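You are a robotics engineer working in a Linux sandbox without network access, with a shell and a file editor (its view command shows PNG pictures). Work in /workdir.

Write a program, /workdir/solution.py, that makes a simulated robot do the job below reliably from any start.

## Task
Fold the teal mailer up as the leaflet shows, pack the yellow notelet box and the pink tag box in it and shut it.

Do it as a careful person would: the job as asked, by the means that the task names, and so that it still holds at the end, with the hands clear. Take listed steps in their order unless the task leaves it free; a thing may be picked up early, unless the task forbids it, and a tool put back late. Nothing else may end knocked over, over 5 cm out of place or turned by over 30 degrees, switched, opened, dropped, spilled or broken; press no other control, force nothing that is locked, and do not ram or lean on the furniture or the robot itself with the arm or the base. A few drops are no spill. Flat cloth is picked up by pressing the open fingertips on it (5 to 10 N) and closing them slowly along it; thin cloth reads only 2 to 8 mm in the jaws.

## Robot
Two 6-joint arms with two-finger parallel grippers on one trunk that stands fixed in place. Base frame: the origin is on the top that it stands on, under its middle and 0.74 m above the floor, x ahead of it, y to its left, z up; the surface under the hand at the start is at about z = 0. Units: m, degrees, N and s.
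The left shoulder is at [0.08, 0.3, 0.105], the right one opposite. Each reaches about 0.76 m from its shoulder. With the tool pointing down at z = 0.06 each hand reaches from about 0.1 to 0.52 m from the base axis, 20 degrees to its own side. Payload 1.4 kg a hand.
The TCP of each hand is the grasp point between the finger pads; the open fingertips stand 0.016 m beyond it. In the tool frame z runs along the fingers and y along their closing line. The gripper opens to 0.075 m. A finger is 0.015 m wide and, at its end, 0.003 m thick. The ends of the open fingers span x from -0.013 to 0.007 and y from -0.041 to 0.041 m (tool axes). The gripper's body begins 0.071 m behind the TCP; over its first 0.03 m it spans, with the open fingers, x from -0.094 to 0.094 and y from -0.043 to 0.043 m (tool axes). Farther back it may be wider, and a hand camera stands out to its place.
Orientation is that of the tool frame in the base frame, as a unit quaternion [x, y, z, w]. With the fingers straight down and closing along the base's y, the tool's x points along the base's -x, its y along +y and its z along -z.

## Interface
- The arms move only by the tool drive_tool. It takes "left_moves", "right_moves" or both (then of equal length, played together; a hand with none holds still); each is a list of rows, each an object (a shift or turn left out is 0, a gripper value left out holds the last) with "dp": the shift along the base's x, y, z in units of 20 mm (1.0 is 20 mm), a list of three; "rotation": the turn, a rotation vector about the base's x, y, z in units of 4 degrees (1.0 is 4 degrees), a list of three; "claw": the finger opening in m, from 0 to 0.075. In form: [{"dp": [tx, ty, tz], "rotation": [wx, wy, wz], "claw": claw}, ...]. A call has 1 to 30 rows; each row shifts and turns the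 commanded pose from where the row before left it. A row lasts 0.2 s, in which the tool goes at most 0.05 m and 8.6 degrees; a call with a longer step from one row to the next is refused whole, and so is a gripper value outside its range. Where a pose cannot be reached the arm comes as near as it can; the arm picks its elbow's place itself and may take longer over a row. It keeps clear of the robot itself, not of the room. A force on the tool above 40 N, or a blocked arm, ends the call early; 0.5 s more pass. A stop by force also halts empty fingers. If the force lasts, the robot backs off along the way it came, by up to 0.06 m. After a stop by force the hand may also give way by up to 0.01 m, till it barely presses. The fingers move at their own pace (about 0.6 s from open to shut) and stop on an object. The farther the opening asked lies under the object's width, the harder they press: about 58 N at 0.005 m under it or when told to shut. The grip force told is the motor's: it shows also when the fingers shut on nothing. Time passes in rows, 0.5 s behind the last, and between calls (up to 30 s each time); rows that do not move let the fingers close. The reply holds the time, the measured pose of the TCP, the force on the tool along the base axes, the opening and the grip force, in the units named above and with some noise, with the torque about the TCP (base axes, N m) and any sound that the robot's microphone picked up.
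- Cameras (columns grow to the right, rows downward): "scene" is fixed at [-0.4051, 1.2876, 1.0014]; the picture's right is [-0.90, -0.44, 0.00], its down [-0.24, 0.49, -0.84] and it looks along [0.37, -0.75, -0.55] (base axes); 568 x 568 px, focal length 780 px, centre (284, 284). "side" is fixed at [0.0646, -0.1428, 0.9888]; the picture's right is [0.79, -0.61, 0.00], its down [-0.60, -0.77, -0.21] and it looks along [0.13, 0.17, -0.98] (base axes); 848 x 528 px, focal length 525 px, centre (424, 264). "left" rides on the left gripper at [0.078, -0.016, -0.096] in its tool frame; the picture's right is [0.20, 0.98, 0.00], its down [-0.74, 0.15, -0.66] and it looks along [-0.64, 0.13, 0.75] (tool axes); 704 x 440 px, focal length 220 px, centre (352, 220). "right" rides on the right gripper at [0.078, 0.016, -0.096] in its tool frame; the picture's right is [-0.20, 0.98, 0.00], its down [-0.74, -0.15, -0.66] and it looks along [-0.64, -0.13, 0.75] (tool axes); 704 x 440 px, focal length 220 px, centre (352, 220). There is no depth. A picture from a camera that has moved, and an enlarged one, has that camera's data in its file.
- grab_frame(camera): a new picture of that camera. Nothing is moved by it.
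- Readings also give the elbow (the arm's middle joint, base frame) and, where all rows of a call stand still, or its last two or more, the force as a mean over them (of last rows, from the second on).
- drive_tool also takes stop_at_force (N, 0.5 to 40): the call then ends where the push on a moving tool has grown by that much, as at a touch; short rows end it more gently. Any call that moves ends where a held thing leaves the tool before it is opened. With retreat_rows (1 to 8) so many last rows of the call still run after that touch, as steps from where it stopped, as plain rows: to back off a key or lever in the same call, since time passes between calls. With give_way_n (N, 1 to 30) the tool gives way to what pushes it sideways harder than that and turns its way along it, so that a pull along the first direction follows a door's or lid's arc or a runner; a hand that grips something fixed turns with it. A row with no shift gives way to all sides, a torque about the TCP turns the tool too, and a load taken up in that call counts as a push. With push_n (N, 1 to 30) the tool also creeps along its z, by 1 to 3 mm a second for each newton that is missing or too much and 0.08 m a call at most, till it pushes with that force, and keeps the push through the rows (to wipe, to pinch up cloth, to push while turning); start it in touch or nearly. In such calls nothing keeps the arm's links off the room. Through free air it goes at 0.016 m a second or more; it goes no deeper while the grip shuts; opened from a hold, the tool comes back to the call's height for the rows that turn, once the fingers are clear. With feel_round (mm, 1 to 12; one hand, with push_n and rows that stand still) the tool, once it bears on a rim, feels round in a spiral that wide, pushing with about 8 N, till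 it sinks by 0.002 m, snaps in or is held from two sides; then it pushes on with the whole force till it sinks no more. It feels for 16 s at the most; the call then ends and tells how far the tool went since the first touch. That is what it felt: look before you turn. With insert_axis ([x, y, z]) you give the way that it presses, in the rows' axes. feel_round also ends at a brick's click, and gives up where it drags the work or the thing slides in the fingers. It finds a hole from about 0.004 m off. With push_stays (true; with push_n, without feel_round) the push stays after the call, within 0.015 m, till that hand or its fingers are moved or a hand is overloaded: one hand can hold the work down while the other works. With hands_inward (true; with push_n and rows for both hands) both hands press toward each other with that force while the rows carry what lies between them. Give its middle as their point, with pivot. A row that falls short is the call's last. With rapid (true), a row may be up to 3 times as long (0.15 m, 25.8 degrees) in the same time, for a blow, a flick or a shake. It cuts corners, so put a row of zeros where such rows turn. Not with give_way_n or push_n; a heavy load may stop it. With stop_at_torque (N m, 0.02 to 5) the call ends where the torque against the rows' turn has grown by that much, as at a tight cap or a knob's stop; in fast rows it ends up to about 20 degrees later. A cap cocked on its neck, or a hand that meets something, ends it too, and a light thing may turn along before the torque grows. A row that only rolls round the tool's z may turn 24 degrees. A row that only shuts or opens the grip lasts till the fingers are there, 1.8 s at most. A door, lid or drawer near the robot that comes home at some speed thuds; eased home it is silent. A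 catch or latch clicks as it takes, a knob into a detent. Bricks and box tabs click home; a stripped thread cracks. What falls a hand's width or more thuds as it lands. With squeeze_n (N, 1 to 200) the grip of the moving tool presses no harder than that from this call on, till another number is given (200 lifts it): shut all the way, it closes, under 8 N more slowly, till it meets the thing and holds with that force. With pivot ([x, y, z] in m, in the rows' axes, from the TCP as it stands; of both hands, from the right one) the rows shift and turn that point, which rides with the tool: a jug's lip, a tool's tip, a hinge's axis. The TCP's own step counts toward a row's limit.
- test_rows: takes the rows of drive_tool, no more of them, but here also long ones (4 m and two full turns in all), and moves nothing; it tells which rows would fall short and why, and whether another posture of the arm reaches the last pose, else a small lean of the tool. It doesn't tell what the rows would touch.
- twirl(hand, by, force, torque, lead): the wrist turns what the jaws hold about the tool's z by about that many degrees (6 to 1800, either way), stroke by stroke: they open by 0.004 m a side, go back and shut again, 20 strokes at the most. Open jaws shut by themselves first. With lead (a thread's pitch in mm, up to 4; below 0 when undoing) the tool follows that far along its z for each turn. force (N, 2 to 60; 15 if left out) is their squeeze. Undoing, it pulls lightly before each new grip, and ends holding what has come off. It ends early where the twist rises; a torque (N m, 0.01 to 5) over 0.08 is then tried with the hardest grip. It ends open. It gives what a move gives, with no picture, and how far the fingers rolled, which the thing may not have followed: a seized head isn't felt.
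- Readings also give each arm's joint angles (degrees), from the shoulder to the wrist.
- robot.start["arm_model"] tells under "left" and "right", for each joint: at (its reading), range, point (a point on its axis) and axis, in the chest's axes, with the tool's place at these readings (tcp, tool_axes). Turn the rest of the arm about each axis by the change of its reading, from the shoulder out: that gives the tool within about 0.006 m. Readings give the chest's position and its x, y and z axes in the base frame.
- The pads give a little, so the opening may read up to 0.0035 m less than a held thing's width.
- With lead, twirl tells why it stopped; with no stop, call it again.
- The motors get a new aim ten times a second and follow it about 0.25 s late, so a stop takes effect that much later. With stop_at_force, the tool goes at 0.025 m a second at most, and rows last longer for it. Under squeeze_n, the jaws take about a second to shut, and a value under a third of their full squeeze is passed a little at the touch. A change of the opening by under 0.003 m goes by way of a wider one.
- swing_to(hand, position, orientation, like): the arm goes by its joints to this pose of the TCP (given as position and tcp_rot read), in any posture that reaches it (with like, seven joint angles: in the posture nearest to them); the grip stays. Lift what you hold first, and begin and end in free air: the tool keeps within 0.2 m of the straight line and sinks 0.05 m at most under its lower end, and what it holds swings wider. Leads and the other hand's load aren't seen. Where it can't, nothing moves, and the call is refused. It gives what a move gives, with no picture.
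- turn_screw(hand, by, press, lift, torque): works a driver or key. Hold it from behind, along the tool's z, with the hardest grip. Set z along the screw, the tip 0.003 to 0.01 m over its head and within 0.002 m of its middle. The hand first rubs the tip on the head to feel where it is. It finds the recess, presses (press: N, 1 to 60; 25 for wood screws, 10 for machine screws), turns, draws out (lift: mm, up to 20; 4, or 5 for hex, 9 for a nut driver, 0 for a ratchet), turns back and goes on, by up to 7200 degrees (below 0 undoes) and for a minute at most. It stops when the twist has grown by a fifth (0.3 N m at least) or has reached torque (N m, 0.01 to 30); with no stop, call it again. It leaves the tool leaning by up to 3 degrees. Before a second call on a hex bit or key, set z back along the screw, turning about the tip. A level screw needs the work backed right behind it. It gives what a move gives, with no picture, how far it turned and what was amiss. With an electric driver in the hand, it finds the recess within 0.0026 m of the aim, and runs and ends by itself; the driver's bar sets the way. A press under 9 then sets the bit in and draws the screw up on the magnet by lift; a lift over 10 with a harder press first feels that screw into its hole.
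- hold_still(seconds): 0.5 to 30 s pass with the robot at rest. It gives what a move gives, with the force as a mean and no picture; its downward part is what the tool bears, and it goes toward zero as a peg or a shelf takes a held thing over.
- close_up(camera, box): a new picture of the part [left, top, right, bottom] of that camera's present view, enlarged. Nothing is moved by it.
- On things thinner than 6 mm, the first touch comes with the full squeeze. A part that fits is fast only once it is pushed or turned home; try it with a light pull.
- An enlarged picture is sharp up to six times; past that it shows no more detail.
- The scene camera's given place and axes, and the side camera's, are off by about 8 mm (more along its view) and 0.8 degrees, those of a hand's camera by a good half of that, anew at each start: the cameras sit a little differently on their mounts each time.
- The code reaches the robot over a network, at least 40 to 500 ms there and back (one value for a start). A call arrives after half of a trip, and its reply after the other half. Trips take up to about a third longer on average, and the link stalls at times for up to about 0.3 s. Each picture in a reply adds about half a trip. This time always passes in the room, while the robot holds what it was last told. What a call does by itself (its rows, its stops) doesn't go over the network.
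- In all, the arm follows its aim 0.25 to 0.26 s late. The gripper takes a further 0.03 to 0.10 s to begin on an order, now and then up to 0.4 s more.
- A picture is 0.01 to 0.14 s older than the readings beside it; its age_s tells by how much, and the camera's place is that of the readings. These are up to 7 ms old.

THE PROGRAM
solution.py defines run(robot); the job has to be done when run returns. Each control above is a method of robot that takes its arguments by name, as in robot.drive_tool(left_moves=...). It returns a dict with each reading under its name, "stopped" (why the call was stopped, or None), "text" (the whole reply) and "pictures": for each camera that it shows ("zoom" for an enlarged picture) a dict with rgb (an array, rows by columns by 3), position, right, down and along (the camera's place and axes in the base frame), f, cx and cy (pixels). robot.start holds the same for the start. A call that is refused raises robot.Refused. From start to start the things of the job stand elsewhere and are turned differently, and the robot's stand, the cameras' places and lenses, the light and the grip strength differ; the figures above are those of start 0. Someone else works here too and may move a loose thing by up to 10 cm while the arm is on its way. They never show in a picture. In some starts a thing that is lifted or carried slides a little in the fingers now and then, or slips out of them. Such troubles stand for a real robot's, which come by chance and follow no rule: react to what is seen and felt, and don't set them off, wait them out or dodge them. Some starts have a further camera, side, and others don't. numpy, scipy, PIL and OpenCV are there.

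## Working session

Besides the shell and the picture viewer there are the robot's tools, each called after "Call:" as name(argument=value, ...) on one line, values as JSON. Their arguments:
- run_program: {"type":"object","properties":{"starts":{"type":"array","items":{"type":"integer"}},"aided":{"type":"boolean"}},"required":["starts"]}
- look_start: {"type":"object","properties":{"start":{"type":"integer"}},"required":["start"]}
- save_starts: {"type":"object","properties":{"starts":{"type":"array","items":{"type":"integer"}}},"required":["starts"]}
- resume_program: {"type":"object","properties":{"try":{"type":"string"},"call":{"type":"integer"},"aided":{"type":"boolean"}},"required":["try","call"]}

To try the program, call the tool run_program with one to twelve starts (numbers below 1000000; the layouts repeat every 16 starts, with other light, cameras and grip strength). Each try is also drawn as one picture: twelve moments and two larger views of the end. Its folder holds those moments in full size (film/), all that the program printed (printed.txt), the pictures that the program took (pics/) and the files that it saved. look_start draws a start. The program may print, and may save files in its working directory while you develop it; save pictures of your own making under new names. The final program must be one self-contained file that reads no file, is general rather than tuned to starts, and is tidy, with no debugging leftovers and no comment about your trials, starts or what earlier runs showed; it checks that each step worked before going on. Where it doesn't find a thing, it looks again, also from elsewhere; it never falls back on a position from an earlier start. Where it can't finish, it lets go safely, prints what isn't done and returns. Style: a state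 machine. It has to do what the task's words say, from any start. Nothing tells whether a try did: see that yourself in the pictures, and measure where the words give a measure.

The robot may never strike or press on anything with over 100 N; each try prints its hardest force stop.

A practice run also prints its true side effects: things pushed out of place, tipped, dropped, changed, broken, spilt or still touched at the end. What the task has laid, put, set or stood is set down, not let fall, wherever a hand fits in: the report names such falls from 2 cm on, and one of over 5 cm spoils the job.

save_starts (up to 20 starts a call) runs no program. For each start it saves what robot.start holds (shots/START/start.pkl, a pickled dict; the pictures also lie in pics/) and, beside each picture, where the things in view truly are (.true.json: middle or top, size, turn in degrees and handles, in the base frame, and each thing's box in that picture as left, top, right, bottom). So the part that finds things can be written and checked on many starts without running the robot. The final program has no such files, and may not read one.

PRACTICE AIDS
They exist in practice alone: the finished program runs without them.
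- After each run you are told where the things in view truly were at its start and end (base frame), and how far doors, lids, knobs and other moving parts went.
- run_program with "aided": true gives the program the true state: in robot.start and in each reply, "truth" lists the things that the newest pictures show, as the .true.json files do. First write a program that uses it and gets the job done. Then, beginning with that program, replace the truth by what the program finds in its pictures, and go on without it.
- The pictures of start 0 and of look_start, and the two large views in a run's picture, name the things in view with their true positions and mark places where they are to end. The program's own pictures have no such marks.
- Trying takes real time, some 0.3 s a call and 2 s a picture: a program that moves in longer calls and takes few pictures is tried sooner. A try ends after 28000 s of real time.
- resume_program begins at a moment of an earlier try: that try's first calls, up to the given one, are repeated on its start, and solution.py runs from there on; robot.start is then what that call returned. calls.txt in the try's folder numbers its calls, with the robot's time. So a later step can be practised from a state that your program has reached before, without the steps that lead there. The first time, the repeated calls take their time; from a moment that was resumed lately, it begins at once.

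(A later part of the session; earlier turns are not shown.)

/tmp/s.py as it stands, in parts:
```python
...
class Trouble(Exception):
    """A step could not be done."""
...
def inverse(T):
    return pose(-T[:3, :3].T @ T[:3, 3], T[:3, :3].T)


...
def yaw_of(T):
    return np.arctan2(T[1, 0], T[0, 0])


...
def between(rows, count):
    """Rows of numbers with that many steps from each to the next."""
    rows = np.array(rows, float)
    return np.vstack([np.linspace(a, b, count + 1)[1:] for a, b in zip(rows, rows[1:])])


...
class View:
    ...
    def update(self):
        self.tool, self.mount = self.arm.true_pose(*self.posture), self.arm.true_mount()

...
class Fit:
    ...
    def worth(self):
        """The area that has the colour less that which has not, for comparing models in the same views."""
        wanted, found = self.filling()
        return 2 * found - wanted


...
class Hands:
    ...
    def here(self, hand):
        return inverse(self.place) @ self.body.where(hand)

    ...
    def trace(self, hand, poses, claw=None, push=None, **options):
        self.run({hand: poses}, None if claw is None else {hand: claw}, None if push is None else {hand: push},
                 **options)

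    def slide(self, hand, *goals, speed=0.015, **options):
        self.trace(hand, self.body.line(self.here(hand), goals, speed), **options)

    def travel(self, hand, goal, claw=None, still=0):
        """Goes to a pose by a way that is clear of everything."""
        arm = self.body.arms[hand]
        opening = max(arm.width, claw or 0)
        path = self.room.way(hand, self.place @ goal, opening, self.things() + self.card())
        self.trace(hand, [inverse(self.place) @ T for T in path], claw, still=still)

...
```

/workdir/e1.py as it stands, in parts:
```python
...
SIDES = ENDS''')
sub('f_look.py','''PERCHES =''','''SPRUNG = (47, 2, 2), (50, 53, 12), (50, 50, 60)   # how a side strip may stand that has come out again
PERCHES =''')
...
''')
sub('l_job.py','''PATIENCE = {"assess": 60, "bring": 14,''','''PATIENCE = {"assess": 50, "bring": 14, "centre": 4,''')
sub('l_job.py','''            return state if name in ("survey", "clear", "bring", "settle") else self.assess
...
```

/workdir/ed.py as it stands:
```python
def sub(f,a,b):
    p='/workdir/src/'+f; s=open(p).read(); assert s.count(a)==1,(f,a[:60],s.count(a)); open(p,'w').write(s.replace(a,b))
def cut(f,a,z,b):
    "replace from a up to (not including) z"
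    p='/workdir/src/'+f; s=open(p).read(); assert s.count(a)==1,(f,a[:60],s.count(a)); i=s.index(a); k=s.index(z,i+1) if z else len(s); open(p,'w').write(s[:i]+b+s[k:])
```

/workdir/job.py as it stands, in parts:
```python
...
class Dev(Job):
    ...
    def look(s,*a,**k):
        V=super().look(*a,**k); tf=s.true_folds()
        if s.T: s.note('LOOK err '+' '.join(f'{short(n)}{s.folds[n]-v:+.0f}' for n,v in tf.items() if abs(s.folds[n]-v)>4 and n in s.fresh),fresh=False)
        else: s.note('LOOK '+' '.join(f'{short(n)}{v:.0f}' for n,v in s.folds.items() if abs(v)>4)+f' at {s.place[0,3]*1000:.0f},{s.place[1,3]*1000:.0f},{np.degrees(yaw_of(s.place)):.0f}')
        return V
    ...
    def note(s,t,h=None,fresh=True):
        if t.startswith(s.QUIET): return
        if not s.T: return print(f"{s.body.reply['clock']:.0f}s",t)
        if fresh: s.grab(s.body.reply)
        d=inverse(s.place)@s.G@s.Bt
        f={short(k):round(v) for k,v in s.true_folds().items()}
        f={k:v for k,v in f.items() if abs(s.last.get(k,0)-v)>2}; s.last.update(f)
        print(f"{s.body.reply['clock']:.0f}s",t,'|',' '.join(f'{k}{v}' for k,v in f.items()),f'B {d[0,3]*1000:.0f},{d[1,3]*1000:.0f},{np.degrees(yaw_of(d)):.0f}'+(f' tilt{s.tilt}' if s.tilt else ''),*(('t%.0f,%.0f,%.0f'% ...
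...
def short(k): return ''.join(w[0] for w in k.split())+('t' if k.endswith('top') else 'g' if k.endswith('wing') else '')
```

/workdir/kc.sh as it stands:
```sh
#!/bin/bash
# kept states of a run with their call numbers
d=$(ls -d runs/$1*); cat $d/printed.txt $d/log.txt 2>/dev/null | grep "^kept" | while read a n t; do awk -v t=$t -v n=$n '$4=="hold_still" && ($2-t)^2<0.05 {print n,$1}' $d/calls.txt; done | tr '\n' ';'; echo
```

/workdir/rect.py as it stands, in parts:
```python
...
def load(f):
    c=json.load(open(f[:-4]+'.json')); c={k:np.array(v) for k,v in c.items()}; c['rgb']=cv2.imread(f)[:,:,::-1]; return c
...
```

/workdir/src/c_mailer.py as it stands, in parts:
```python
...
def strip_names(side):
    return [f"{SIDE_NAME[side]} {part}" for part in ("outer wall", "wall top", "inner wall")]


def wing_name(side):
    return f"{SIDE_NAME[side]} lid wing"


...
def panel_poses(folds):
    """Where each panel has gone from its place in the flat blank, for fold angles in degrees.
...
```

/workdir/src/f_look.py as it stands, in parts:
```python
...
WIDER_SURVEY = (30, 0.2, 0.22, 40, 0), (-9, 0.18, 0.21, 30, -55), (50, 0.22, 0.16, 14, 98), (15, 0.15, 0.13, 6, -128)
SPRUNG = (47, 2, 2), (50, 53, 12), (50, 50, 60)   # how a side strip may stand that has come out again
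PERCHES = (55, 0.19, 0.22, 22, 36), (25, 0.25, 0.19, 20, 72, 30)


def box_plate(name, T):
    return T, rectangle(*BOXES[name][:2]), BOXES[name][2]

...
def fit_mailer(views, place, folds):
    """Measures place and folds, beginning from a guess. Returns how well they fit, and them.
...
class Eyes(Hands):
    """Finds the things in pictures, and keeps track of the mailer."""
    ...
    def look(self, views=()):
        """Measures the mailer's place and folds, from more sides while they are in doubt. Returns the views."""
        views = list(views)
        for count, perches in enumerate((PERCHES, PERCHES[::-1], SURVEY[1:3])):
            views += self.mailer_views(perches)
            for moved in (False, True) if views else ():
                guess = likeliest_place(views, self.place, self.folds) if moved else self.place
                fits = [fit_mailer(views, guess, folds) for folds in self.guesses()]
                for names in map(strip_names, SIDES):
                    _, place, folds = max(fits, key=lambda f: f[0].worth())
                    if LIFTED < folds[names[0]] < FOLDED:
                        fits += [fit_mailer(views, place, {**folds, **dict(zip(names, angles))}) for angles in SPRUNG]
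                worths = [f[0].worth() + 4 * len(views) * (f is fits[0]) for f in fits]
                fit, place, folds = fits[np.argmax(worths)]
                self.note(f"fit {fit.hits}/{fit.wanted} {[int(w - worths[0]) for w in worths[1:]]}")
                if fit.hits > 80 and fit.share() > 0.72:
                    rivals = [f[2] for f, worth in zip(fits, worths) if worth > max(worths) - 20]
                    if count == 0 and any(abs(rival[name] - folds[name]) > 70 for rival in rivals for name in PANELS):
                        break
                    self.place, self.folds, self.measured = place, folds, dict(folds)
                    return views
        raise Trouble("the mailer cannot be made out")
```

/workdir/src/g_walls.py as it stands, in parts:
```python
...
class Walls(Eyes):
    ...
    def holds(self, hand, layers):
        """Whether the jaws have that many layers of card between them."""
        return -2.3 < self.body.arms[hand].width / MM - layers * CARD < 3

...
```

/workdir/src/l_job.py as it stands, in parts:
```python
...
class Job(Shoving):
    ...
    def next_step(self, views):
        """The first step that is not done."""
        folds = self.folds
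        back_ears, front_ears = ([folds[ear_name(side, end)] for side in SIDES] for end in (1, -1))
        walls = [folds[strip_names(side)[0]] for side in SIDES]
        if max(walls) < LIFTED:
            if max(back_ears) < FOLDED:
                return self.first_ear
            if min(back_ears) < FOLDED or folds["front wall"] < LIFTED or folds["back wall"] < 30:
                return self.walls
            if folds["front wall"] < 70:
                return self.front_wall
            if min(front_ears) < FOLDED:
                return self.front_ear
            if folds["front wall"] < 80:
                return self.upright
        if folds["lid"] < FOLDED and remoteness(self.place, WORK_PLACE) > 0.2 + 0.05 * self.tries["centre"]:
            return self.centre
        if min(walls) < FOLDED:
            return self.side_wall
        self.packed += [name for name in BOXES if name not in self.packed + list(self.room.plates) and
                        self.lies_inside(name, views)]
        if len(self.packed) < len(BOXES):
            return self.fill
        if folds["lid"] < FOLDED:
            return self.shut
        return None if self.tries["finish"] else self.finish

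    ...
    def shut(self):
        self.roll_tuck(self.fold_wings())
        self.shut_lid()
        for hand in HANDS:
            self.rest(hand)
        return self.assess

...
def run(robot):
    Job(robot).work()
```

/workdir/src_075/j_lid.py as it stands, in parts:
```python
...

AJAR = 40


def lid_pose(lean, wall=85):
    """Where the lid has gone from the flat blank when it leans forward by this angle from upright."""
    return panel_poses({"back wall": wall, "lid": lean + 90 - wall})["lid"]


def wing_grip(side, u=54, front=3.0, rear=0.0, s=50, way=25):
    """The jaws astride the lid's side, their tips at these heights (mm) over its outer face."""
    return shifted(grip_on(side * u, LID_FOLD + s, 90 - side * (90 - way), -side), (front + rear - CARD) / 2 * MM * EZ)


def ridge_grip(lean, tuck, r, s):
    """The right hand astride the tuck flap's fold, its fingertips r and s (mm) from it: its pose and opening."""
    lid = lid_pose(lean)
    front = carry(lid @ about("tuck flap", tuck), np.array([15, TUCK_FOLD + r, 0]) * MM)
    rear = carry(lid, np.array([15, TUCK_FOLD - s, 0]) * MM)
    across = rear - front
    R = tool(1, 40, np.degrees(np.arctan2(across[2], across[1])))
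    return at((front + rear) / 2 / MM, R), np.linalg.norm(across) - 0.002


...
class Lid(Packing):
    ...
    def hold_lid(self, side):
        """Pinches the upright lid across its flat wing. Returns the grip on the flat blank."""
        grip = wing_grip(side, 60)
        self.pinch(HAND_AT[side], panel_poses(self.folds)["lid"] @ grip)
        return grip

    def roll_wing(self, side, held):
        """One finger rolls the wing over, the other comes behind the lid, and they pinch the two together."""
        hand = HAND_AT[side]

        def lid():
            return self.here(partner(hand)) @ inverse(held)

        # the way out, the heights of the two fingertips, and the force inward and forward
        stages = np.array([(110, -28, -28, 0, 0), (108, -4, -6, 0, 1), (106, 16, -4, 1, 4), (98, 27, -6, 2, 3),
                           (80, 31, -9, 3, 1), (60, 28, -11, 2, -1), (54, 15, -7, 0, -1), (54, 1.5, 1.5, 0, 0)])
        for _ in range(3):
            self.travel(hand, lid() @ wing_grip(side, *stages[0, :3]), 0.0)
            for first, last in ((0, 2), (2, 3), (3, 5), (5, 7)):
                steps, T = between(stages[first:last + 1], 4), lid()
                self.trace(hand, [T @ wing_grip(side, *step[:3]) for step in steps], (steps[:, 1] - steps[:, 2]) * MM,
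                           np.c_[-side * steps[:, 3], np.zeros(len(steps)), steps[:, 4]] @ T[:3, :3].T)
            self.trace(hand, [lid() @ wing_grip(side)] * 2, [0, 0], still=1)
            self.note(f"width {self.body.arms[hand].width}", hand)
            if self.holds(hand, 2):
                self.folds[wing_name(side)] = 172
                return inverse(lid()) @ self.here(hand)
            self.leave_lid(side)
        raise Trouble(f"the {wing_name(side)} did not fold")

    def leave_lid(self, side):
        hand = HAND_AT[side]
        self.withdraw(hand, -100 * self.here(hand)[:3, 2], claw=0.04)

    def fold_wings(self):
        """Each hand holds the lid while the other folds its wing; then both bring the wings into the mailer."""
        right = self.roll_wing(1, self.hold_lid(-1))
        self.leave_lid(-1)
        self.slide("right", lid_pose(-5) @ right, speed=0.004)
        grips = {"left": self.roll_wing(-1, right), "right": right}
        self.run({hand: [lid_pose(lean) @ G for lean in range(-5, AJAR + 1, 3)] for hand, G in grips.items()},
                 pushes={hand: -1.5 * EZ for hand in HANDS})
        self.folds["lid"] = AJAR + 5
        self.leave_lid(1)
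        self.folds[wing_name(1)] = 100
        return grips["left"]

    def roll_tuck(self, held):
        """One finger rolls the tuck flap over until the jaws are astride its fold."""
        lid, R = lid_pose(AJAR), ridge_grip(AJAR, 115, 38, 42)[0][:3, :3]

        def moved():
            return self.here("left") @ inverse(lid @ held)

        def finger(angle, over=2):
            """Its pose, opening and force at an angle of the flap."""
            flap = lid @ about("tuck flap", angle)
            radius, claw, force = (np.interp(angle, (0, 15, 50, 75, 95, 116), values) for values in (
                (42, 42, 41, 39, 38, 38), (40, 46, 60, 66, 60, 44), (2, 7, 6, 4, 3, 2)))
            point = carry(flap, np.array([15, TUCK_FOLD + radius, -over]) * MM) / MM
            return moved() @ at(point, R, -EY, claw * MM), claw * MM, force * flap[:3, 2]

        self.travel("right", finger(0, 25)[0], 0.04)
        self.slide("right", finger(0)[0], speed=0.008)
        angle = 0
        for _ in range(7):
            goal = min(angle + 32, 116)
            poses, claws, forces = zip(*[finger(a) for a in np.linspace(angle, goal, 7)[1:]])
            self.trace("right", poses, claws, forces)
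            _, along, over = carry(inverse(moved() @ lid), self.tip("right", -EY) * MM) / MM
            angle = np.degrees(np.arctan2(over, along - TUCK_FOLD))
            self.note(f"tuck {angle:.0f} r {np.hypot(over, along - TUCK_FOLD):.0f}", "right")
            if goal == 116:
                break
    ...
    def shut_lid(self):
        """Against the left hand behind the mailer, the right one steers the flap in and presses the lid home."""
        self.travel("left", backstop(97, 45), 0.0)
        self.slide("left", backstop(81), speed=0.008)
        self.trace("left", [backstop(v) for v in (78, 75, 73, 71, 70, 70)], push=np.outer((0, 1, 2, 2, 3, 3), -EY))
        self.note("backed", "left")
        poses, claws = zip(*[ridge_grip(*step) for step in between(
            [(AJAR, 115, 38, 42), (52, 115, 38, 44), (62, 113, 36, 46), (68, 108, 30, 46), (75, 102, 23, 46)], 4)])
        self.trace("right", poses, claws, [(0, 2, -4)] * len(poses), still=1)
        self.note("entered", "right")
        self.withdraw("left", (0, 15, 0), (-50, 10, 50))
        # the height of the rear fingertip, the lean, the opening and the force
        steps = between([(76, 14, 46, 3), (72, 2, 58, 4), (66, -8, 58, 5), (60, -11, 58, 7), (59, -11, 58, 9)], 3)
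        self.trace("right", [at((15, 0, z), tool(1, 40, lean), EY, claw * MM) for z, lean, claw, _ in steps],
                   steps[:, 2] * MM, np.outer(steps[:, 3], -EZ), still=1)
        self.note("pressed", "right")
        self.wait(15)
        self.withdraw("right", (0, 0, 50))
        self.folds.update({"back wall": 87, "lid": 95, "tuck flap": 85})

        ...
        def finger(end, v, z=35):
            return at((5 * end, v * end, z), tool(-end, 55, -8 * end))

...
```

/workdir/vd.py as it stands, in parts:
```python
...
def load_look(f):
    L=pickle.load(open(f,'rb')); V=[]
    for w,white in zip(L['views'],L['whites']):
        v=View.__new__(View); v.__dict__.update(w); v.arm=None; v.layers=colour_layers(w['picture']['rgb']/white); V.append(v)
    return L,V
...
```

```bash
cd /workdir; cat src/g_walls.py src/h_sides.py
```

```text
# ---------------------------------------------------------------- flaps and walls

HOLD = 14.0                                  # N with which a hand holds the card down
BITE = 6.0                                   # N with which a finger bears on an edge to lift it
ROOMY = 0.02                                 # a gap beyond which more is no better
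WORK_PLACE = flat_pose(0.25, 0, -np.pi / 2)
TALL = ("lid", "tuck flap", wing_name(-1), wing_name(1))
HAND_AT = dict(zip(SIDES, HANDS))


class Flap:
    """A panel's fold at one place along it, as the panel that bears it stands. Its measures are in mm."""

    def __init__(self, name, along, length, folds=None):
        panel = PANELS[name]
        T = panel_poses(folds or {})[panel.parent]
        self.name, self.length = name, length
        self.out, self.up = T[:3, :3] @ np.cross(EZ, panel.axis), T[:3, 2]
        self.side = int(np.sign(self.out[0]))
        self.fold = carry(T, panel.pivot * (1, 1, 0) + along * MM * np.abs(panel.axis)) / MM

    def radial(self, angle):
        return self.out * cos(angle) + self.up * sin(angle)

    def point(self, angle, radius):
        return self.fold + radius * self.radial(angle)

    def pad(self, angle, radius, roll):
        """The open jaws, the outer pad at the flap's edge."""
        return at(self.point(angle, radius), tool(self.side, 7, 0, roll), self.out, 0.06)

    def sweep(self, steps, orient, count=4):
        """Poses and forces of the shut fingers, from rows of angle, share of the length, force and a setting."""
        steps = between(steps, count)
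        return ([at(self.point(a, share * self.length), orient(setting)) for a, share, _, setting in steps],
                [force * self.radial(a + 90) for a, _, force, _ in steps])

    def plough(self, roll, lean=0, under=0, count=4):
        """Goes under the flap's lifted edge and folds it right over."""
        return self.sweep([(14 - under, 1.3, 0, 25), (2 - under, 1.25, 0, 25), (5 - under, 0.92, 1, 25),
                           (20, 0.8, 2, 25), (45, 0.82, 2, 22), (70, 0.85, 2, 18), (95, 0.75, 2, 14),
                           (120, 0.72, 2, 12), (145, 0.72, 3, 10), (168, 0.72, 3, 10)],
                          lambda tilt: tool(self.side, tilt, lean, roll), count)


class Walls(Eyes):
    """Raises the front and back walls and folds their ears in."""

    def lift_edge(self, hand, flap, roll, top):
        """Bears on a flat flap's edge with a pad and takes it up by friction."""
        def pad(angle, radius, z):
            return shifted(flap.pad(angle, radius, roll), z * MM * EZ)

        def reached():
            return self.tip(hand, flap.out) - flap.fold

        self.press(hand, pad(0, flap.length + 9, -2), 2, 0.06)
        self.trace(hand, [pad(0, flap.length + d, -1) for d in (6, 4, 2, 0, 0, 0)], still=1,
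                   push=np.outer([0.3, 0.5, 0.7, 0.9, 1, 1], -BITE * flap.out) - EZ)
        radius, table = reached() @ flap.out, reached()[2]
        self.note(f"seat {radius:.1f} {table:.1f}", hand)
        angles = np.r_[0, 1, 2:12:2, 12:top:3, top]
        self.trace(hand, [pad(a, radius, table) for a in angles], still=1,
                   push=[min(2, 0.6 + a / 3) * flap.radial(a + 90) - BITE * flap.radial(a - 5) for a in angles])
        self.note("lifted", hand)
        self.trace(hand, [pad(a, radius + 4, table) for a in np.linspace(top, 25, 6)] + [pad(25, radius + 25, 0)] * 2)

    def fold_over(self, hand, flap, sweep, seconds):
        """Pushes a flap over, holds it there and lets it spring back."""
        poses, forces = sweep
        self.trace(hand, poses, push=forces)
        self.wait(seconds)
        self.note("over", hand)
        self.trace(hand, poses[:len(poses) // 2:-2])

    def handle_plan(self):
        """The back ear that is easiest to fold as the blank lies: the room, its side, the hand's roll and the hold."""
        plans = [(UNREACHABLE, 0, 0, None)]
        for side, roll in [(side, roll) for side in SIDES for roll in (90, -90)]:
            hand, flap = HAND_AT[side], Flap(ear_name(side, 1), 80, 52)
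            parts = [self.stances(hand, [flap.pad(0, 61, roll)], 0.06),
                     self.stances(hand, [flap.pad(a, 52, roll) for a in (0, 70)], 0.06, -BITE * flap.out),
                     self.stances(hand, flap.plough(roll, count=1)[0], 0, -2 * flap.out),
                     self.stances(hand, [self.ear_grip(side, 155, 0)], 0.05)]
            if None in parts:
                continue
            taken = sum(parts, [])
            holds = [at((-side * u, 82, 2), tool(-side, tilt, 0, twist)) for u in (70, 45) for tilt in (0, 15, 30)
                     for twist in (90, -90, 0)]
            hold, room = best_of(holds, lambda T: min(ROOMY, self.room.gap(
                self.stances(partner(hand), [T], 0, -HOLD * EZ), self.things(), taken)))
            plans.append((min(room, self.room.gap(taken, self.things())), side, roll, hold))
        return max(plans, key=lambda plan: plan[0])

    def fold_handle(self):
        room, side, roll, hold = self.handle_plan()
        self.note(f"plan {side} {roll} room {room * 1000:.0f}")
        if room < 0:
            raise Trouble("the hands have no room at the back ears")
        hand = HAND_AT[side]
        flap = Flap(ear_name(side, 1), 80, 52)
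        self.rest(hand)
        self.press(partner(hand), hold, HOLD, 0.0)
        sweep = flap.plough(roll)
        if self.folds[flap.name] > LIFTED:
            self.travel(hand, sweep[0][0], 0.0)
        else:
            self.lift_edge(hand, flap, roll, 70)
            self.slide(hand, sweep[0][0], claw=0.0, still=2)
        self.folds[flap.name] = 95
        self.fold_over(hand, flap, sweep, 1)
        self.leave(hand, (side * 8, 0, 35))
        self.leave(partner(hand))

    def ear_grip(self, side, way, wall, ear=90):
        """The pinch on a back ear, at these angles of the wall and the ear."""
        name = ear_name(side, 1)
        G = grip_on(side * (100 if way > 145 else 115), 86, 90 - side * (way - 90), -side)
        return panel_poses({name: ear, "back wall": wall})[name] @ G

    def holds(self, hand, layers):
        """Whether the jaws have that many layers of card between them."""
        return -2.3 < self.body.arms[hand].width / MM - layers * CARD < 3

    def pinch(self, hand, T, opening=0.05, layers=1, ways=None):
        """Comes to a pose along the fingers, or by other shifts (mm) from it, and shuts them on the card."""
        first, *others = [shifted(T, way * MM) for way in np.array(ways or [-60 * T[:3, 2]])]
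        self.travel(hand, first, opening)
        self.slide(hand, *others, T, still=1)
        self.trace(hand, [T] * 5, np.linspace(0.8 * opening, 0, 5), still=2)
        self.note(f"grip {self.body.arms[hand].width}", hand)
        if not self.holds(hand, layers):
            raise Trouble(f"the {hand} hand missed the card")
        self.body.arms[hand].needs = 0.0007

    def let_go(self, hand, opening=0.04):
        self.leave(hand, -60 * self.here(hand)[:3, 2], claw=opening)

    def drag(self, hand, G, goal):
        """Takes the mailer to a place by the grip G."""
        places = self.body.line(self.place, [goal], 0.01, 3)
        self.trace(hand, [inverse(self.place) @ place @ G for place in places], still=1)
        self.place = goal

    def raise_walls(self, hand, side):
        """By the back ear, raises the back wall and tips the floor up against the held front wall."""
        def grip(wall, floor=0):
            return about("front wall", -floor) @ self.ear_grip(side, 155, wall - floor)

        self.pinch(hand, grip(self.folds["back wall"]))
        self.trace(hand, [grip(a) for a in np.linspace(self.folds["back wall"], 40, 11)], push=-3 * EZ)
        self.note("raised", hand)
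        self.drag(hand, grip(40), WORK_PLACE)
        self.note("dragged", hand)
        other = partner(hand)
        self.trace(hand, [grip(a) for a in (37, 34, 31, 30)], push=-4 * EZ)
        self.folds["back wall"] = 30
        flap = Flap(ear_name(-side, 1), 84, 52, self.folds)
        if self.folds[flap.name] < FOLDED:
            sweep = flap.plough(90, 15, 11)
            self.travel(other, sweep[0][0], 0.0)
            self.folds[flap.name] = 95
            self.fold_over(other, flap, sweep, 1)
            self.withdraw(other, (-side * 15, -20, 35))
        self.note("second ear", hand)
        self.trace(hand, [grip(a) for a in (33, 36, 40)], push=-3 * EZ)
        if self.folds["front wall"] >= LIFTED:
            self.folds["back wall"] = self.measured["back wall"]
            return
        self.press(other, at((-side * 100, -92, 2), tool(-side, 15, 20, -35)), HOLD, 0.0)
        self.trace(hand, [grip(max(40, a + 15), a) for a in np.arange(0, 76, 2.5)], push=-2 * EZ)
        self.note("tipped", hand)
        self.wait(12)
        self.trace(hand, [grip(a + 15 + (72 - a) * 0.8, a) for a in np.arange(72, 38, -3)])
        self.folds.update({"floor": 39, "front wall": 39, "back wall": 41})
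        self.leave(other, (0, -12, 35))
        self.trace(hand, [grip(80, a) for a in np.arange(36, -1, -3)], push=-4 * EZ)
        self.note("down", hand)
        self.wait(10)
        self.trace(hand, [grip(a) for a in range(80, 43, -4)], push=-2 * EZ)
        self.folds.update({"floor": 0, "front wall": 27, "back wall": 42})

    def hold_floor(self, side, u=38, v=0):
        """The hand of that side stands on the floor with both fingers."""
        self.press(HAND_AT[side], at((side * u, v, 2), tool(side, 25)), 18, 0.04, 0.05)

    def crease_front(self, side):
        """Folds the front wall so far over that it stays upright."""
        hand, flap = HAND_AT[side], Flap("front wall", side * 58, 58)
        sweep = flap.sweep([(22, 1.35, 0, 0), (12, 1.2, 0, 0), (18, 0.9, 1, 0), (50, 0.85, 2, 0.2), (75, 0.8, 3, 0.45),
                            (100, 0.78, 3, 0.7), (122, 0.78, 4, 0.9), (141, 0.78, 4, 1)],
                           lambda s: tool(side, 14 + 17 * s, 22 - 7 * s, 5 - 30 * s))
        self.travel(hand, sweep[0][0], 0.0)
        self.folds.update({"front wall": 88, ear_name(-1, -1): -14, ear_name(1, -1): -14})
        self.fold_over(hand, flap, sweep, 20)
        self.withdraw(hand, (0, -12, 35))

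    def fold_front_ear(self, side):
        """Pushes low down, where the wall does not give way."""
        hand, flap = HAND_AT[side], Flap(ear_name(side, -1), -69, 52, self.folds)
        sweep = flap.sweep([(-50, 0.9, 0, -10), (-20, 0.75, 0, 0), (10, 0.75, 1, 10), (40, 0.75, 1, 40), (70, 0.75, 1, 70),
                            (100, 0.75, 1, 100), (130, 0.75, 1, 130), (150, 0.75, 1, 150)],
                           lambda a: tool(side, np.interp(a, (15, 70), (2, 28)), np.interp(a, (10, 130), (43, 0)), 85))
        self.travel(hand, sweep[0][0], 0.0)
        self.folds.update({"front wall": 84, flap.name: 93})
        self.fold_over(hand, flap, sweep, 3)
        self.withdraw(hand, (side * 15, 0, 5), (side * 15, 0, 50))

    def nudge_front(self, side):
        """Stands the front wall up again after the ears have pulled it outward."""
        hand, flap = HAND_AT[side], Flap("front wall", side * 50, 58)
        sweep = flap.sweep([(45, 1.2, 0, 0), (40, 0.95, 0, 0), (55, 0.8, 0, 0), (75, 0.75, 1, 0), (92, 0.75, 1.5, 0)],
                           lambda _: tool(side, 24, 24, -10))
        self.travel(hand, sweep[0][0], 0.0)
        self.fold_over(hand, flap, sweep, 3)
        self.folds["front wall"] = 88
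        self.withdraw(hand, (0, -12, 0), (0, -5, 35))


# ---------------------------------------------------------------- side walls

def rocked(side, angle):
    """The motion that lifts this side of the mailer about the other side's lower edge."""
    pivot = -side * SIDE_FOLD * MM * EX
    R = turn(EY, -side * angle)
    return pose(pivot - R @ pivot, R)


def wall_grip(side, inward=0.0, z=17):
    """The jaws astride a side wall, leaning so that the palm is just over it."""
    return at((side * (85 - inward), 28, z), tool(side, 0, 51, 90))


class Sides(Walls):
    """Rolls the side strips over the ears."""

    def hold_back_wall(self, side):
        """By its ear on this side, stands the back wall up and bears on the floor. Returns the grip."""
        hand, wall = HAND_AT[side], self.folds["back wall"]
        self.pinch(hand, self.ear_grip(side, 135, wall))
        angles = np.r_[np.arange(wall, 86, 3), 86, 86, 86]
        grips = [self.ear_grip(side, 135, a, np.interp(a, (wall, 86), (90, 87))) for a in angles]
        self.trace(hand, grips, push=np.outer(np.interp(angles, (wall, 86), (3, 6)), -EZ))
        self.folds["back wall"] = 88
        return grips[-1]

    def hold_side_wall(self, side):
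        """Pinches a finished side wall. Returns the grip."""
        grip = wall_grip(side, z=15)
        self.pinch(HAND_AT[side], grip, 0.034, 3, [(0, -35, 70), (0, -20, 35)])
        return grip

    def roll_path(self, side):
        """Poses, openings and forces with which one finger rolls the strip over and the other comes to back it."""
        outer, top, inner = strip_names(side)
        sprung = np.array([self.folds[name] for name in (outer, top, inner)]) * (self.folds[outer] > LIFTED)
        if sprung[1:].sum() > 45:
            return self.reroll_path(side)
        path = []
        # the angles of the outer wall, its top and the inner wall, the way out along it, tilt, opening and force
        for angle, rim, liner, reach, tilt, claw, force in between(
                [(5, 0, 0, 195, 42, 0, 0), (18, 3, 3, 195, 42, 0, 1), (40, 7, 6, 190, 38, 0, 1),
                 (65, 7, 6, 186, 28, 10, 1), (88, 10, 8, 182, 28, 45, 2), (92, 30, 10, 180, 28, 55, 3),
                 (92, 75, 10, 184, 28, 58, 2), (92, 95, 20, 189, 24, 58, 3), (92, 95, 40, 194, 14, 48, 2),
                 (91, 93, 56, 200, 3, 39, 1)], 4):
            angle, rim, liner = np.maximum((angle, rim, liner), sprung)
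            T = panel_poses({outer: angle, top: rim, inner: liner})[inner]
            lean = np.interp(angle + rim, (15, 46, 72, 98, 122, 187), (-8, 11, 28, 38, 41, 50))
            point = carry(T, np.array([side * reach, np.interp(angle, (15, 85), (5, 26)), 0]) * MM) / MM
            path.append((at(point, tool(side, tilt, lean, 90), -side * EX, claw * MM), claw * MM, force * T[:3, 2]))
        return path

    def reroll_path(self, side):
        """The same for a strip that is curled already: one finger stands its wall up, the other rolls it in."""
        flap = Flap(strip_names(side)[0], 24, 58)
        # the outer wall's angle, the way up it, tilt, lean, opening and force
        steps = between([(self.folds[flap.name] - 12, 42, 42, 30, 66, 0), (75, 42, 40, 40, 66, 2),
                         (90, 40, 36, 46, 62, 2), (90, 28, 24, 50, 56, 1), (90, 17, 3, 50, 39, 0)], 8)
        return [(at(flap.point(angle, radius), tool(side, tilt, lean, 90), side * EX, claw * MM), claw * MM,
                 force * flap.radial(angle + 90)) for angle, radius, tilt, lean, claw, force in steps]

    def get_under(self, side, grip):
        """The other hand rocks the mailer by its grip, so that a finger gets under the flat strip."""
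        hand, holder = HAND_AT[side], HAND_AT[-side]
        self.travel(hand, at((side * 228, 5, 14), tool(side, 30, -8, 90)), 0.0)
        self.trace(holder, [rocked(side, a) @ grip for a in (2, 4, 6, 8, 10, 10)], push=-2 * EZ)
        self.note("rocked", holder)
        self.slide(hand, at((side * 195, 5, 10), tool(side, 42, -8, 90)), speed=0.01)
        self.trace(holder, [rocked(side, a) @ grip for a in (8, 6, 4, 2, 0, 0)], push=np.outer((2, 3, 4, 5, 7, 7), -EZ))
        self.note("under", hand)

    def roll_strip(self, side, grip, release):
        """Rolls the strip over while the other hand holds the mailer, and presses it until its tabs click."""
        hand, clicks = HAND_AT[side], self.body.clicks
        poses, claws, forces = map(list, zip(*self.roll_path(side)))
        if self.folds[strip_names(side)[0]] > LIFTED:
            self.travel(hand, shifted(poses[0], (side * 0.025, 0, 0.01)), claws[0])
            self.slide(hand, poses[0], speed=0.008)
        else:
            self.get_under(side, grip)
        self.folds.update(rolled_folds(side))
        self.trace(hand, poses[:-8], claws[:-8], forces[:-8])
        self.note("curled", hand)
        release()
        self.note("released", hand)
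        openings = np.array([36, 34, 28, 22, 16, 10, 4, 0])
        self.trace(hand, poses[-8:] + [wall_grip(side, max(0, w - 10) / 2) for w in openings],
                   np.r_[claws[-8:], openings * MM], forces[-8:] + [np.zeros(3)], still=3)
        self.note(f"shut {self.body.arms[hand].width}", hand)
        if not self.holds(hand, 3):
            raise Trouble(f"the {SIDE_NAME[side]} strip did not roll over the ears")
        for _ in range(3):
            self.seat(side)
            if self.body.clicks > clicks:
                break
        self.trace(hand, [wall_grip(side, z=13)] * 3)

    def seat(self, side):
        """The jaws bring the tabs over their slots and ease off while the palm presses on the wall."""
        for opening, forces in ((0.013, (0, 0, 2, 4, 6, 8, 8)), (0.0, (8, 8, 8, 8, 8, 8, 12, 16, 20, 24, 28, 28)),
                                (0.0118, [28] * 14)):
            self.trace(HAND_AT[side], [wall_grip(side, z=10)] * len(forces), opening, np.outer(forces, -EZ),
                       point=PALM_EDGE)
        self.note(f"pressed {self.body.arms[HAND_AT[side]].width}", HAND_AT[side])

    def leave_wall(self, side):
        self.leave(HAND_AT[side], (0, -20, 35), (0, -15, 35), claw=0.034)
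```

```bash
cd /workdir; cat d9.py; cat ed.py; cat x1.py; cat dry.py; ls runs/079_start44/*.pkl | tr '\n' ' '; bash kc.sh 079_start44 | tail -3; cp -r src src_079
```

```text
from vd import *
import time
# replay recorded looks: errors of the chosen fit and margins
E=[];t0=time.time()
for f in sorted(glob.glob(f'runs/{sys.argv[1]}*/look*.pkl')):
    L,V=load_look(f)
    if L['true'] is None or L['tag'][0] in sys.argv[2:]: continue
    j=Eyes.__new__(Eyes); j.folds=L['folds']; j.measured=L['measured']; j.place=L['place']
    fits=[fit_mailer(V,L['place'],g) for g in j.guesses()]; W=[int(x[0].worth()) for x in fits]; k=int(np.argmax(np.array(W)+6*(np.arange(len(W))==0))); fit,pl,fo=fits[k]
    e=inverse(L['true'])@pl; err={short(n):round(fo[n]-v) for n,v in L['tf'].items() if abs(fo[n]-v)>4 and n in L['fresh']}
    E.append(np.r_[e[:2,3]*1000,np.degrees(yaw_of(e))])
    print(f[14:-4].replace('/look',':'),L['tag'][0][:7],f'{fit.share():.2f}',np.round(E[-1]).astype(int),[w-W[0] for w in W[1:]],' '.join(f'{a}{b:+d}' for a,b in err.items()))
print(np.median(np.abs(E),0),time.time()-t0)
def sub(f,a,b):
    p='/workdir/src/'+f; s=open(p).read(); assert s.count(a)==1,(f,a[:60],s.count(a)); open(p,'w').write(s.replace(a,b))
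def cut(f,a,z,b):
    "replace from a up to (not including) z"
    p='/workdir/src/'+f; s=open(p).read(); assert s.count(a)==1,(f,a[:60],s.count(a)); i=s.index(a); k=s.index(z,i+1) if z else len(s); open(p,'w').write(s[:i]+b+s[k:])
from job import *
class X(Dev):
    def half(self,side,rows):
        grip=self.hold_back_wall(-side) if side>0 else self.hold_side_wall(-side); hand=HAND_AT[side]
        poses, claws, forces = map(list, zip(*self.roll_path(side)))
        self.get_under(side, grip)
        self.folds.update(rolled_folds(side))
        self.trace(hand, poses[:rows], claws[:rows], forces[:rows]); self.note('half',hand)
        self.free_hands(); self.note('freed')
"dry run: kinematics only, prints tight gaps"
from off import *
import inspect
class F: start={'truth':[],'clock':0}
class Dry(Dev):
    LIM=0.010
    def run(s,paths,claws=None,pushes=None,still=0,leeway=0,point=TIP_POINT):
        who='/'.join(f.function for f in inspect.stack()[1:5] if f.function not in ('trace','<module>','slide'))
        for h,path in paths.items():
            arm=s.body.arms[h]; q=arm.q; worst={}
            for k,T in enumerate(path):
                q,miss=arm.reach(s.place@T,q)
                if miss>1e-3: print('   UNREACH',who,h,k); raise Trouble('reach')
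                if claws and h in claws: c=np.atleast_1d(claws[h]); arm.claw=arm.width=float(c[min(k,len(c)-1)])
                f=np.zeros(3)
                if pushes and h in pushes: p=np.atleast_2d(pushes[h]); f=s.place[:3,:3]@p[min(k,len(p)-1)]
                S=Stance(arm,q,arm.width,f); o=s.room.now(partner(h))
                d=dict(slack=S.slack*2e-3,table=(S.true[FINGERS:,2]-S.true[FINGERS:,3]).min(),post=min(post_gap(b) for b in (S.true,S.told)),
                  base=min(base_gap(b[:HAND],arm.foot*m) for b in (S.true,S.told) for m in (1,np.array([1,-1,1]))),upper=ball_gap(S.told[:HAND],S.told[UPPER_ARM])-.003,arm=S.gap_to(o)-.003)
                d['WALL']=wall_gap(S.true,arm)
                for n,p in s.room.plates.items(): d[n]=plate_gap(S.true,*p)
                for n,p in zip(PANELS,s.card()): 
                    d['P:'+n]=plate_gap(S.true[FINGERS:],*p)+.004
                    if s.fingers or 'travel' in who: d['f:'+n]=plate_gap(S.true[:FINGERS],*p)+.006
                for n,v in d.items():
                    if v<s.LIM and v<worst.get(n,(9,))[0]: worst[n]=(v,k)
            arm.q=q; arm.aim=q+arm.torques(q,f)/STIFFNESS
            if worst: print('  ',who,h,len(path),' '.join(f'{n}={v*1000:.0f}@{k}' for n,(v,k) in worst.items()))
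    fingers=False
    def wait(s,t): pass
    def note(s,*a,**k):
        if "room" in a[0] or "lacks" in a[0]: print(a[0])
    def look(s,*a,**k): pass
    def snap(s,*a,**k): pass
    def keep(s,*a,**k): pass
    def rest(s,h):
        arm=s.body.arms[h]
        if np.abs(gap(s.body.where(h),rest_pose(arm))).max()>0.03: s.travel(h,inverse(s.place)@rest_pose(arm))
def dry(state):
    j=Dry(F,state); return j
runs/079_start44/bring1.pkl runs/079_start44/bring2.pkl runs/079_start44/bring3.pkl runs/079_start44/clear1.pkl runs/079_start44/fill1.pkl runs/079_start44/fill2.pkl runs/079_start44/first_ear1.pkl runs/079_start44/front_ear1.pkl runs/079_start44/front_ear2.pkl runs/079_start44/front_wall1.pkl runs/079_start44/look01.pkl runs/079_start44/look02.pkl runs/079_start44/look03.pkl runs/079_start44/look04.pkl runs/079_start44/look05.pkl runs/079_start44/look06.pkl runs/079_start44/look07.pkl runs/079_start44/look08.pkl runs/079_start44/look09.pkl runs/079_start44/look10.pkl runs/079_start44/look11.pkl runs/079_start44/look12.pkl runs/079_start44/look13.pkl runs/079_start44/look14.pkl runs/079_start44/look15.pkl runs/079_start44/look16.pkl runs/079_start44/look17.pkl runs/079_start44/look18.pkl runs/079_start44/look19.pkl runs/079_start44/look20.pkl runs/079_start44/look21.pkl runs/079_start44/look22.pkl runs/079_start44/look23.pkl runs/079_start44/look24.pkl runs/079_start44/search1.pkl runs/079_start44/search2.pkl runs/079_start44/search3.pkl runs/079_start44/settle1.pkl runs/079_start44/shut1.pkl runs/079_start44/side_wall1.pkl runs/079_start44/side_wall2.pkl runs/079_start44/survey1.pkl runs/079_start44/walls1.pkl survey1.pkl 1;clear1.pkl 52;bring1.pkl 53;bring2.pkl 73;bring3.pkl 91;settle1.pkl 92;first_ear1.pkl 135;walls1.pkl 159;front_wall1.pkl 194;front_ear1.pkl 212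;front_ear2.pkl 231;side_wall1.pkl 262;side_wall2.pkl 291;fill1.pkl 321;fill2.pkl 341;shut1.pkl 360;search1.pkl 424;search2.pkl 468;search3.pkl 512;
```

```bash
cd /workdir; python - <<'E'
from ed import *
sub('j_lid.py','''AJAR = 40

''','''AJAR = 40
# As a wing is rolled: the way out, the heights of the two fingertips, and the force inward and forward.
WING_STAGES = np.array([(110, -28, -28, 0, 0), (108, -4, -6, 0, 1), (106, 16, -4, 1, 4), (98, 27, -6, 2, 3),
                        (80, 31, -9, 3, 1), (60, 28, -11, 2, -1), (54, 15, -7, 0, -1), (54, 1.5, 1.5, 0, 0)])

''')
sub('j_lid.py','''def ridge_grip(''','''def wing_path(side, stages, lid, s=50):
    """The poses, openings and forces that take the jaws through these stages."""
    steps = between(stages, 4)
    return ([lid @ wing_grip(side, *step[:3], s) for step in steps], (steps[:, 1] - steps[:, 2]) * MM,
            np.c_[-side * steps[:, 3], np.zeros(len(steps)), steps[:, 4]] @ lid[:3, :3].T)


def ridge_grip(''')
cut('j_lid.py','''        # the way out, the heights of the two fingertips, and the force inward and forward
''','''            self.trace(hand, [lid() @ wing_grip(side)] * 2''','''        for _ in range(3):
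            self.travel(hand, lid() @ wing_grip(side, *WING_STAGES[0, :3]), 0.0)
            for first, last in ((0, 2), (2, 3), (3, 5), (5, 7)):
                self.trace(hand, *wing_path(side, WING_STAGES[first:last + 1], lid()))
''')
cut('j_lid.py','''    def fold_wings(self):''','''    def roll_tuck(''','''    def fold_wings(self):
        """Each hand holds the lid while the other folds its wing. Returns their grips and the lid's lean."""
        right = self.roll_wing(1, self.hold_lid(-1))
        self.leave_lid(-1)
        self.slide("right", lid_pose(-5) @ right, speed=0.004)
        return {"left": self.roll_wing(-1, right), "right": right}, -5

    def take_lid(self):
        """Both hands pinch the lid anew across its folded wings. Returns their grips and its lean."""
        lid = panel_poses(self.folds)["lid"]
        stages = np.vstack([(112, 29, -12, 0, 0), (88, 29, -12, 0, 0), WING_STAGES[5:]])
        paths = {HAND_AT[side]: wing_path(side, stages, lid, 64) for side in SIDES}
        for hand, (poses, claws, _) in paths.items():
            self.travel(hand, poses[0], claws[0])
        self.run(*({hand: path[k] for hand, path in paths.items()} for k in range(3)), still=3)
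        self.note(f"widths {[arm.width for arm in self.body.arms.values()]}", "left")
        if not all(self.holds(hand, 2) for hand in HANDS):
            raise Trouble("the hands missed the lid")
        self.folds.update({wing_name(side): 172 for side in SIDES})
        lean = self.folds["back wall"] + self.folds["lid"] - 90
        return {hand: inverse(lid) @ self.here(hand) for hand in HANDS}, lean

    def set_ajar(self, grips, lean):
        """Both hands lean the lid until its wings are in the mailer. Returns the grip of the left one, which stays."""
        leans = np.linspace(lean, AJAR, int(abs(AJAR - lean) / 3) + 2)
        self.run({hand: [lid_pose(a) @ G for a in leans] for hand, G in grips.items()},
                 pushes={hand: -1.5 * EZ for hand in HANDS})
        self.folds["lid"] = AJAR + 5
        self.leave_lid(1)
        self.folds[wing_name(1)] = 100
        return grips["left"]

''')
sub('j_lid.py','''(42, 42, 41, 39, 38, 38), (40, 46, 60, 66, 60, 44), (2, 7, 6, 4, 3, 2)))''','''(40, 39, 30, 29, 36, 40), (40, 46, 58, 62, 58, 44), (2, 7, 6, 4, 3, 2)))''')
sub('j_lid.py','''        self.travel("right", finger(0, 25)[0], 0.04)
        self.slide("right", finger(0)[0], speed=0.008)
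        angle = 0
''','''        angle = self.folds["tuck flap"]
        self.travel("right", *finger(angle, 25)[:2])
        self.slide("right", finger(angle)[0], speed=0.008)
        self.folds["tuck flap"] = 60
''')
sub('j_lid.py','''        self.note("entered", "right")
''','''        self.note("entered", "right")
        if gap(poses[-1], self.here("right"))[:3] @ (0, 1, 1) > LAG:
            self.folds.update({"lid": AJAR, "tuck flap": 60})
            raise Trouble("the tuck flap did not go in")
''')
sub('l_job.py','''        self.roll_tuck(self.fold_wings())
''','''        folded = min(self.folds[wing_name(side)] for side in SIDES) > FOLDED
        self.roll_tuck(self.set_ajar(*(self.take_lid() if folded else self.fold_wings())))
''')
sub('l_job.py','''if folds["lid"] < FOLDED and remoteness''','''if folds["lid"] < LIFTED and remoteness''')
sub('f_look.py','''                for names in map(strip_names, SIDES):
                    _, place, folds = max(fits, key=lambda f: f[0].worth())
                    if LIFTED < folds[names[0]] < FOLDED:
                        fits += [fit_mailer(views, place, {**folds, **dict(zip(names, angles))}) for angles in SPRUNG]
''','''                for names, stands in SPRUNG.items():
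                    _, place, folds = max(fits, key=lambda f: f[0].worth())
                    if LIFTED < folds[names[0]] < FOLDED:
                        fits += [fit_mailer(views, place, {**folds, **dict(zip(names, angles))}) for angles in stands]
''')
sub('f_look.py','''SPRUNG = (47, 2, 2), (50, 53, 12), (50, 50, 60)   # how a side strip may stand that has come out again
''','')
sub('f_look.py','''(25, 0.25, 0.19, 20, 72, 30)
''','''(25, 0.25, 0.19, 20, 72, 30)
# How a side strip and the lid may stand that have come out again.
SPRUNG = {**{tuple(strip_names(side)): [(47, 2, 2), (50, 53, 12), (50, 50, 60)] for side in SIDES},
          ("lid", "tuck flap"): [(lid, tuck) for lid in (30, 48) for tuck in (-22, 5, 32, 62)]}
''')
E
python - <<'E'
import sys; sys.path.insert(0,'/workdir')
from lab import *
T,c=ridge_grip(75,102,23,46); print((T[:3,3]-at((0,0,0),T[:3,:3])[:3,3])/MM,c)
T,c=ridge_grip(40,115,38,42); print((T[:3,3]-at((0,0,0),T[:3,:3])[:3,3])/MM,c, np.round(T[:3,:3],2))
E
cat vd.py | head -30; cat lab.py | head -40
```

```text
[ 15.  -23.3  70.9] 0.047122001365887
[ 15.   -3.5 110.6] 0.04363899823166935 [[ 0.8  0.  -0.6]
 [ 0.  -1.   0. ]
 [-0.6 -0.1 -0.8]]
"vision dev helpers"
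from off import *
from scipy.optimize import least_squares
def recs(run): return [pickle.load(open(f,'rb')) for f in sorted(glob.glob(glob.glob(f'runs/{run}*')[0]+'/rec*.pkl'))]
def arms_of(r):
    A={}
    for h in HANDS: A[h]=Arm.__new__(Arm); A[h].__dict__.update(r['arms'][h])
    return A
def draw(fit,name=None,scale=1):
    ims=[]
    for v,c in zip(fit.views,fit.cameras):
        im=np.ascontiguousarray(v.picture['rgb'][:,:,::-1]).copy(); i,p,s,n,o=v.outline(fit.plates,c,fit.cuts); e=v.edges(fit.colour,s,n,o,3)
        for a,b in zip(s,e): cv2.circle(im,tuple(int(t) for t in a),1,(0,255,255) if abs(b)<1.5 else (0,0,255),-1)
        ims.append(im)
    im=np.hstack(ims)
    if name: cv2.imwrite(name,im)
    return im

def views_of(R,A=None):
    W={h:white_point([r['picture'] for r in R if r['cam']==h]) for h in {r['cam'] for r in R}}; V=[]
    A=A or arms_of(R[0])
    for r in R:
        a=arms_of(r); balls=np.vstack([Stance(b,b.q,b.width).true for b in a.values()])
        arm=A.get(r['cam'])
        if arm: arm.q,arm.heading=a[r['cam']].q,a[r['cam']].heading
        V.append(View(r['picture'],W[r['cam']],balls,arm))
    return A,V
def surveyed(run):
    R=recs(run)[:8]; A,V=views_of(R)
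    P=best_places(table_map(V,'teal',0.003),[p.corners for p in PANELS.values()],range(0,360,5),3)
import sys,pickle,glob,json,os
DEV=True
for f in sorted(glob.glob('/workdir/src/*.py')): exec(compile(open(f).read(),f,'exec'))
np.set_printoptions(suppress=True,linewidth=200,precision=1)
import vis
DOWN=np.diag([-1.,1,-1])
def aim(z,x):
    z=unit(z); x=unit(np.array(x,float)-z*np.dot(x,z)); return np.stack([x,np.cross(z,x),z],1)
def truth(reply): return {t['name'].replace('teal mailer','').strip() or 'mailer':t for t in reply['truth']}
def mailer_truth(reply):
    m=truth(reply)['mailer']; return flat_pose(*m['centre'][:2],np.radians(m['yaw']))
def angles(reply): return {k:v['now'] for k,v in truth(reply).items() if 'now' in v and abs(v['now'])>0.5}
def zoom(b,cam,P,half):
    c=b.fixed[cam]; X=carry(inverse(camera_pose(c)),P); u,v=project(c,X); h=c['f']*half/X[2]; H,W=c['rgb'].shape[:2]
    return b.robot.close_up(camera=cam,box=[max(0,int(u-h*1.2)),max(0,int(v-h)),min(W,int(u+h*1.2)),min(H,int(v+h))])['pictures']['zoom']
def views(b,h,B):
    arm=b.arms[h]; out=[]
    c=carry(B,(0,0.03,0)); d=unit((c-arm.foot)*[1,1,0]); s=np.cross(EZ,d)
    for fw,sd,z,tilt,lean,roll in [(-.02,0,.13,10,0,0),(0,.04,.07,20,-15,70),(0,-.04,.07,20,15,-70),(.03,0,.05,8,0,20),(0,0,.06,50,0,85),(-.04,0,.06,15,25,0),(0,0,.06,50,0,-85),(0.02,0,.09,15,-25,-20)]:
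        R=turn(s,-tilt)@turn(d,lean)@turn(EZ,roll)@aim(-EZ,-d)
        out.append(pose(c+fw*d+sd*s+z*EZ,R))
    return out
def calibrate_truth(b,h,B):
    from scipy.optimize import least_squares
    arm=b.arms[h]; D=[]
    for k,V in enumerate(views(b,h,B)):
        if k==0: b.swing(h,V)
        else:
            why=b.follow({h:b.line(b.where(h),[V],0.03)},{h:0.0},{},1)
            if why: print(why); b.swing(h,b.where(h))
        c=b.picture(h); q,_=arm.solve(camera_pose(c)@inverse(arm.mount),arm.q)
        M,n,m,sd=vis.fit(c,inverse(arm.true_pose(q)@arm.true_mount())@B)
        if n<40: print('poor',k,n); continue
        D.append((q,arm.heading.copy(),B@inverse(M)@inverse(arm.mount)))
        def res(x):
            arm.error=ERROR_MEAN+x*ERROR_SPREAD
            return np.r_[np.concatenate([gap(arm.true_pose(q,s)@arm.true_mount()@inverse(arm.mount),T)/([0.0007]*3+[0.004]*3) for q,s,T in D]),x]
        o=least_squares(res,(arm.error-ERROR_MEAN)/ERROR_SPREAD); r=res(o.x)
    print(h,'cal rms mm',r[:-27].reshape(-1,6)[:,:3].std()*0.7,'off',np.degrees(arm.error[OFFSET]),arm.error[BASE]*1000,arm.error[MOUNT][:3]*1000)
    return D
```

```bash
cd /workdir; python - <<'E'
from ed import *
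sub('j_lid.py','''AJAR = 40
''','''AJAR = 40                                    # degrees from upright at which the lid is held for its flap to be folded
LAG = 0.01                                   # how far the hand may stay behind as it steers the flap in
''')
E
cat > d12.py <<'E'
from vd import *
import time
for f in sys.argv[1:]:
    L,V=load_look(f); t0=time.time()
    j=Eyes.__new__(Eyes); j.folds=L['folds']; j.measured=L['measured']; j.place=L['place']
    calls=[V,[],[]]
    j.mailer_views=lambda p: calls.pop(0)
    j.note=lambda *a,**k: print('  ',a[0])
    try: j.look()
    except Trouble as e: print('  ',e)
    e=inverse(L['true'])@j.place
    print(f,np.round(np.r_[e[:2,3]*1000,np.degrees(yaw_of(e))]),{short(n):(round(j.folds[n]),round(v)) for n,v in L['tf'].items() if abs(j.folds[n]-v)>4},round(time.time()-t0,1))
E
for s in 72 44; do for f in runs/079_start$s/look*.pkl; do python - $f <<'E'
import pickle,sys
sys.path.insert(0,'/workdir')
L=pickle.load(open(sys.argv[1],'rb'))
if L['tag'][0]=='shut': print(sys.argv[1])
E
done; done > /tmp/l.txt; cat /tmp/l.txt | xargs python d12.py
```

```text
   fit 383/605 [142, 72, 15, -95, 0, -6, -5, 23, 17]
   fit 385/607 [142, 73, 36, -86, 0, 1, -4, 25, 18]
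   fit 383/605 [142, 72, 15, -95, 0, -6, -5, 23, 17]
   fit 385/607 [142, 73, 36, -86, 0, 1, -4, 25, 18]
   fit 383/605 [142, 72, 15, -95, 0, -6, -5, 23, 17]
   fit 385/607 [142, 73, 36, -86, 0, 1, -4, 25, 18]
   the mailer cannot be made out
runs/079_start72/look16.pkl [ 12. -15.   4.] {'l': (95, 42), 'tf': (85, -28)} 45.8
   fit 457/594 [72, -81, 73, -153, -10, -8, -10, -12, -5, 133, 132, 57, 39, 133, 130, 57, 37]
runs/079_start72/look17.pkl [-1. -1.  0.] {'llwg': (113, 103)} 11.9
   fit 102/142 [-178, -60, -7, -44, -29, -8, -8, -8, -8, -16, -13, -13, -13, -8, -8, -8, -8]
   fit 111/153 [-176, -60, -6, -47, -32, -8, -8, -8, -8, -15, -12, -12, -12, -7, -7, -7, -7]
   fit 102/142 [-178, -60, -7, -44, -29, -8, -8, -8, -8, -16, -13, -13, -13, -8, -8, -8, -8]
   fit 111/153 [-176, -60, -6, -47, -32, -8, -8, -8, -8, -15, -12, -12, -12, -7, -7, -7, -7]
runs/079_start72/look18.pkl [ 0. -1.  0.] {'l': (95, 42), 'tf': (85, -28)} 39.2
   fit 310/633 [-52, 267, 216, -92, -7, -4, -34, -20, -27]
   fit 303/632 [-50, 271, 221, -103, -5, -14, -2, -21, -38]
   fit 310/633 [-52, 267, 216, -92, -7, -4, -34, -20, -27]
   fit 303/632 [-50, 271, 221, -103, -5, -14, -2, -21, -38]
   fit 310/633 [-52, 267, 216, -92, -7, -4, -34, -20, -27]
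   fit 303/632 [-50, 271, 221, -103, -5, -14, -2, -21, -38]
   the mailer cannot be made out
runs/079_start44/look13.pkl [ 12. -14.   6.] {'tf': (85, -22), 'l': (95, 38)} 45.5
   fit 497/613 [-108, -15, 122, -86, -8, -5, 3, 3, -3, 170, 166, 96, 115, 166, 164, 93, 82]
runs/079_start44/look14.pkl [1. 0. 0.] {'llwg': (88, 103)} 11.3
   fit 207/276 [-114, -120, -12, -82, -6, -16, -8, -6, -11]
   fit 207/276 [-114, -120, -12, -82, -6, -16, -8, -6, -11]
runs/079_start44/look15.pkl [ 0.  0. -1.] {'tf': (96, -22), 'l': (81, 38), 'bw': (96, 84)} 12.8
```

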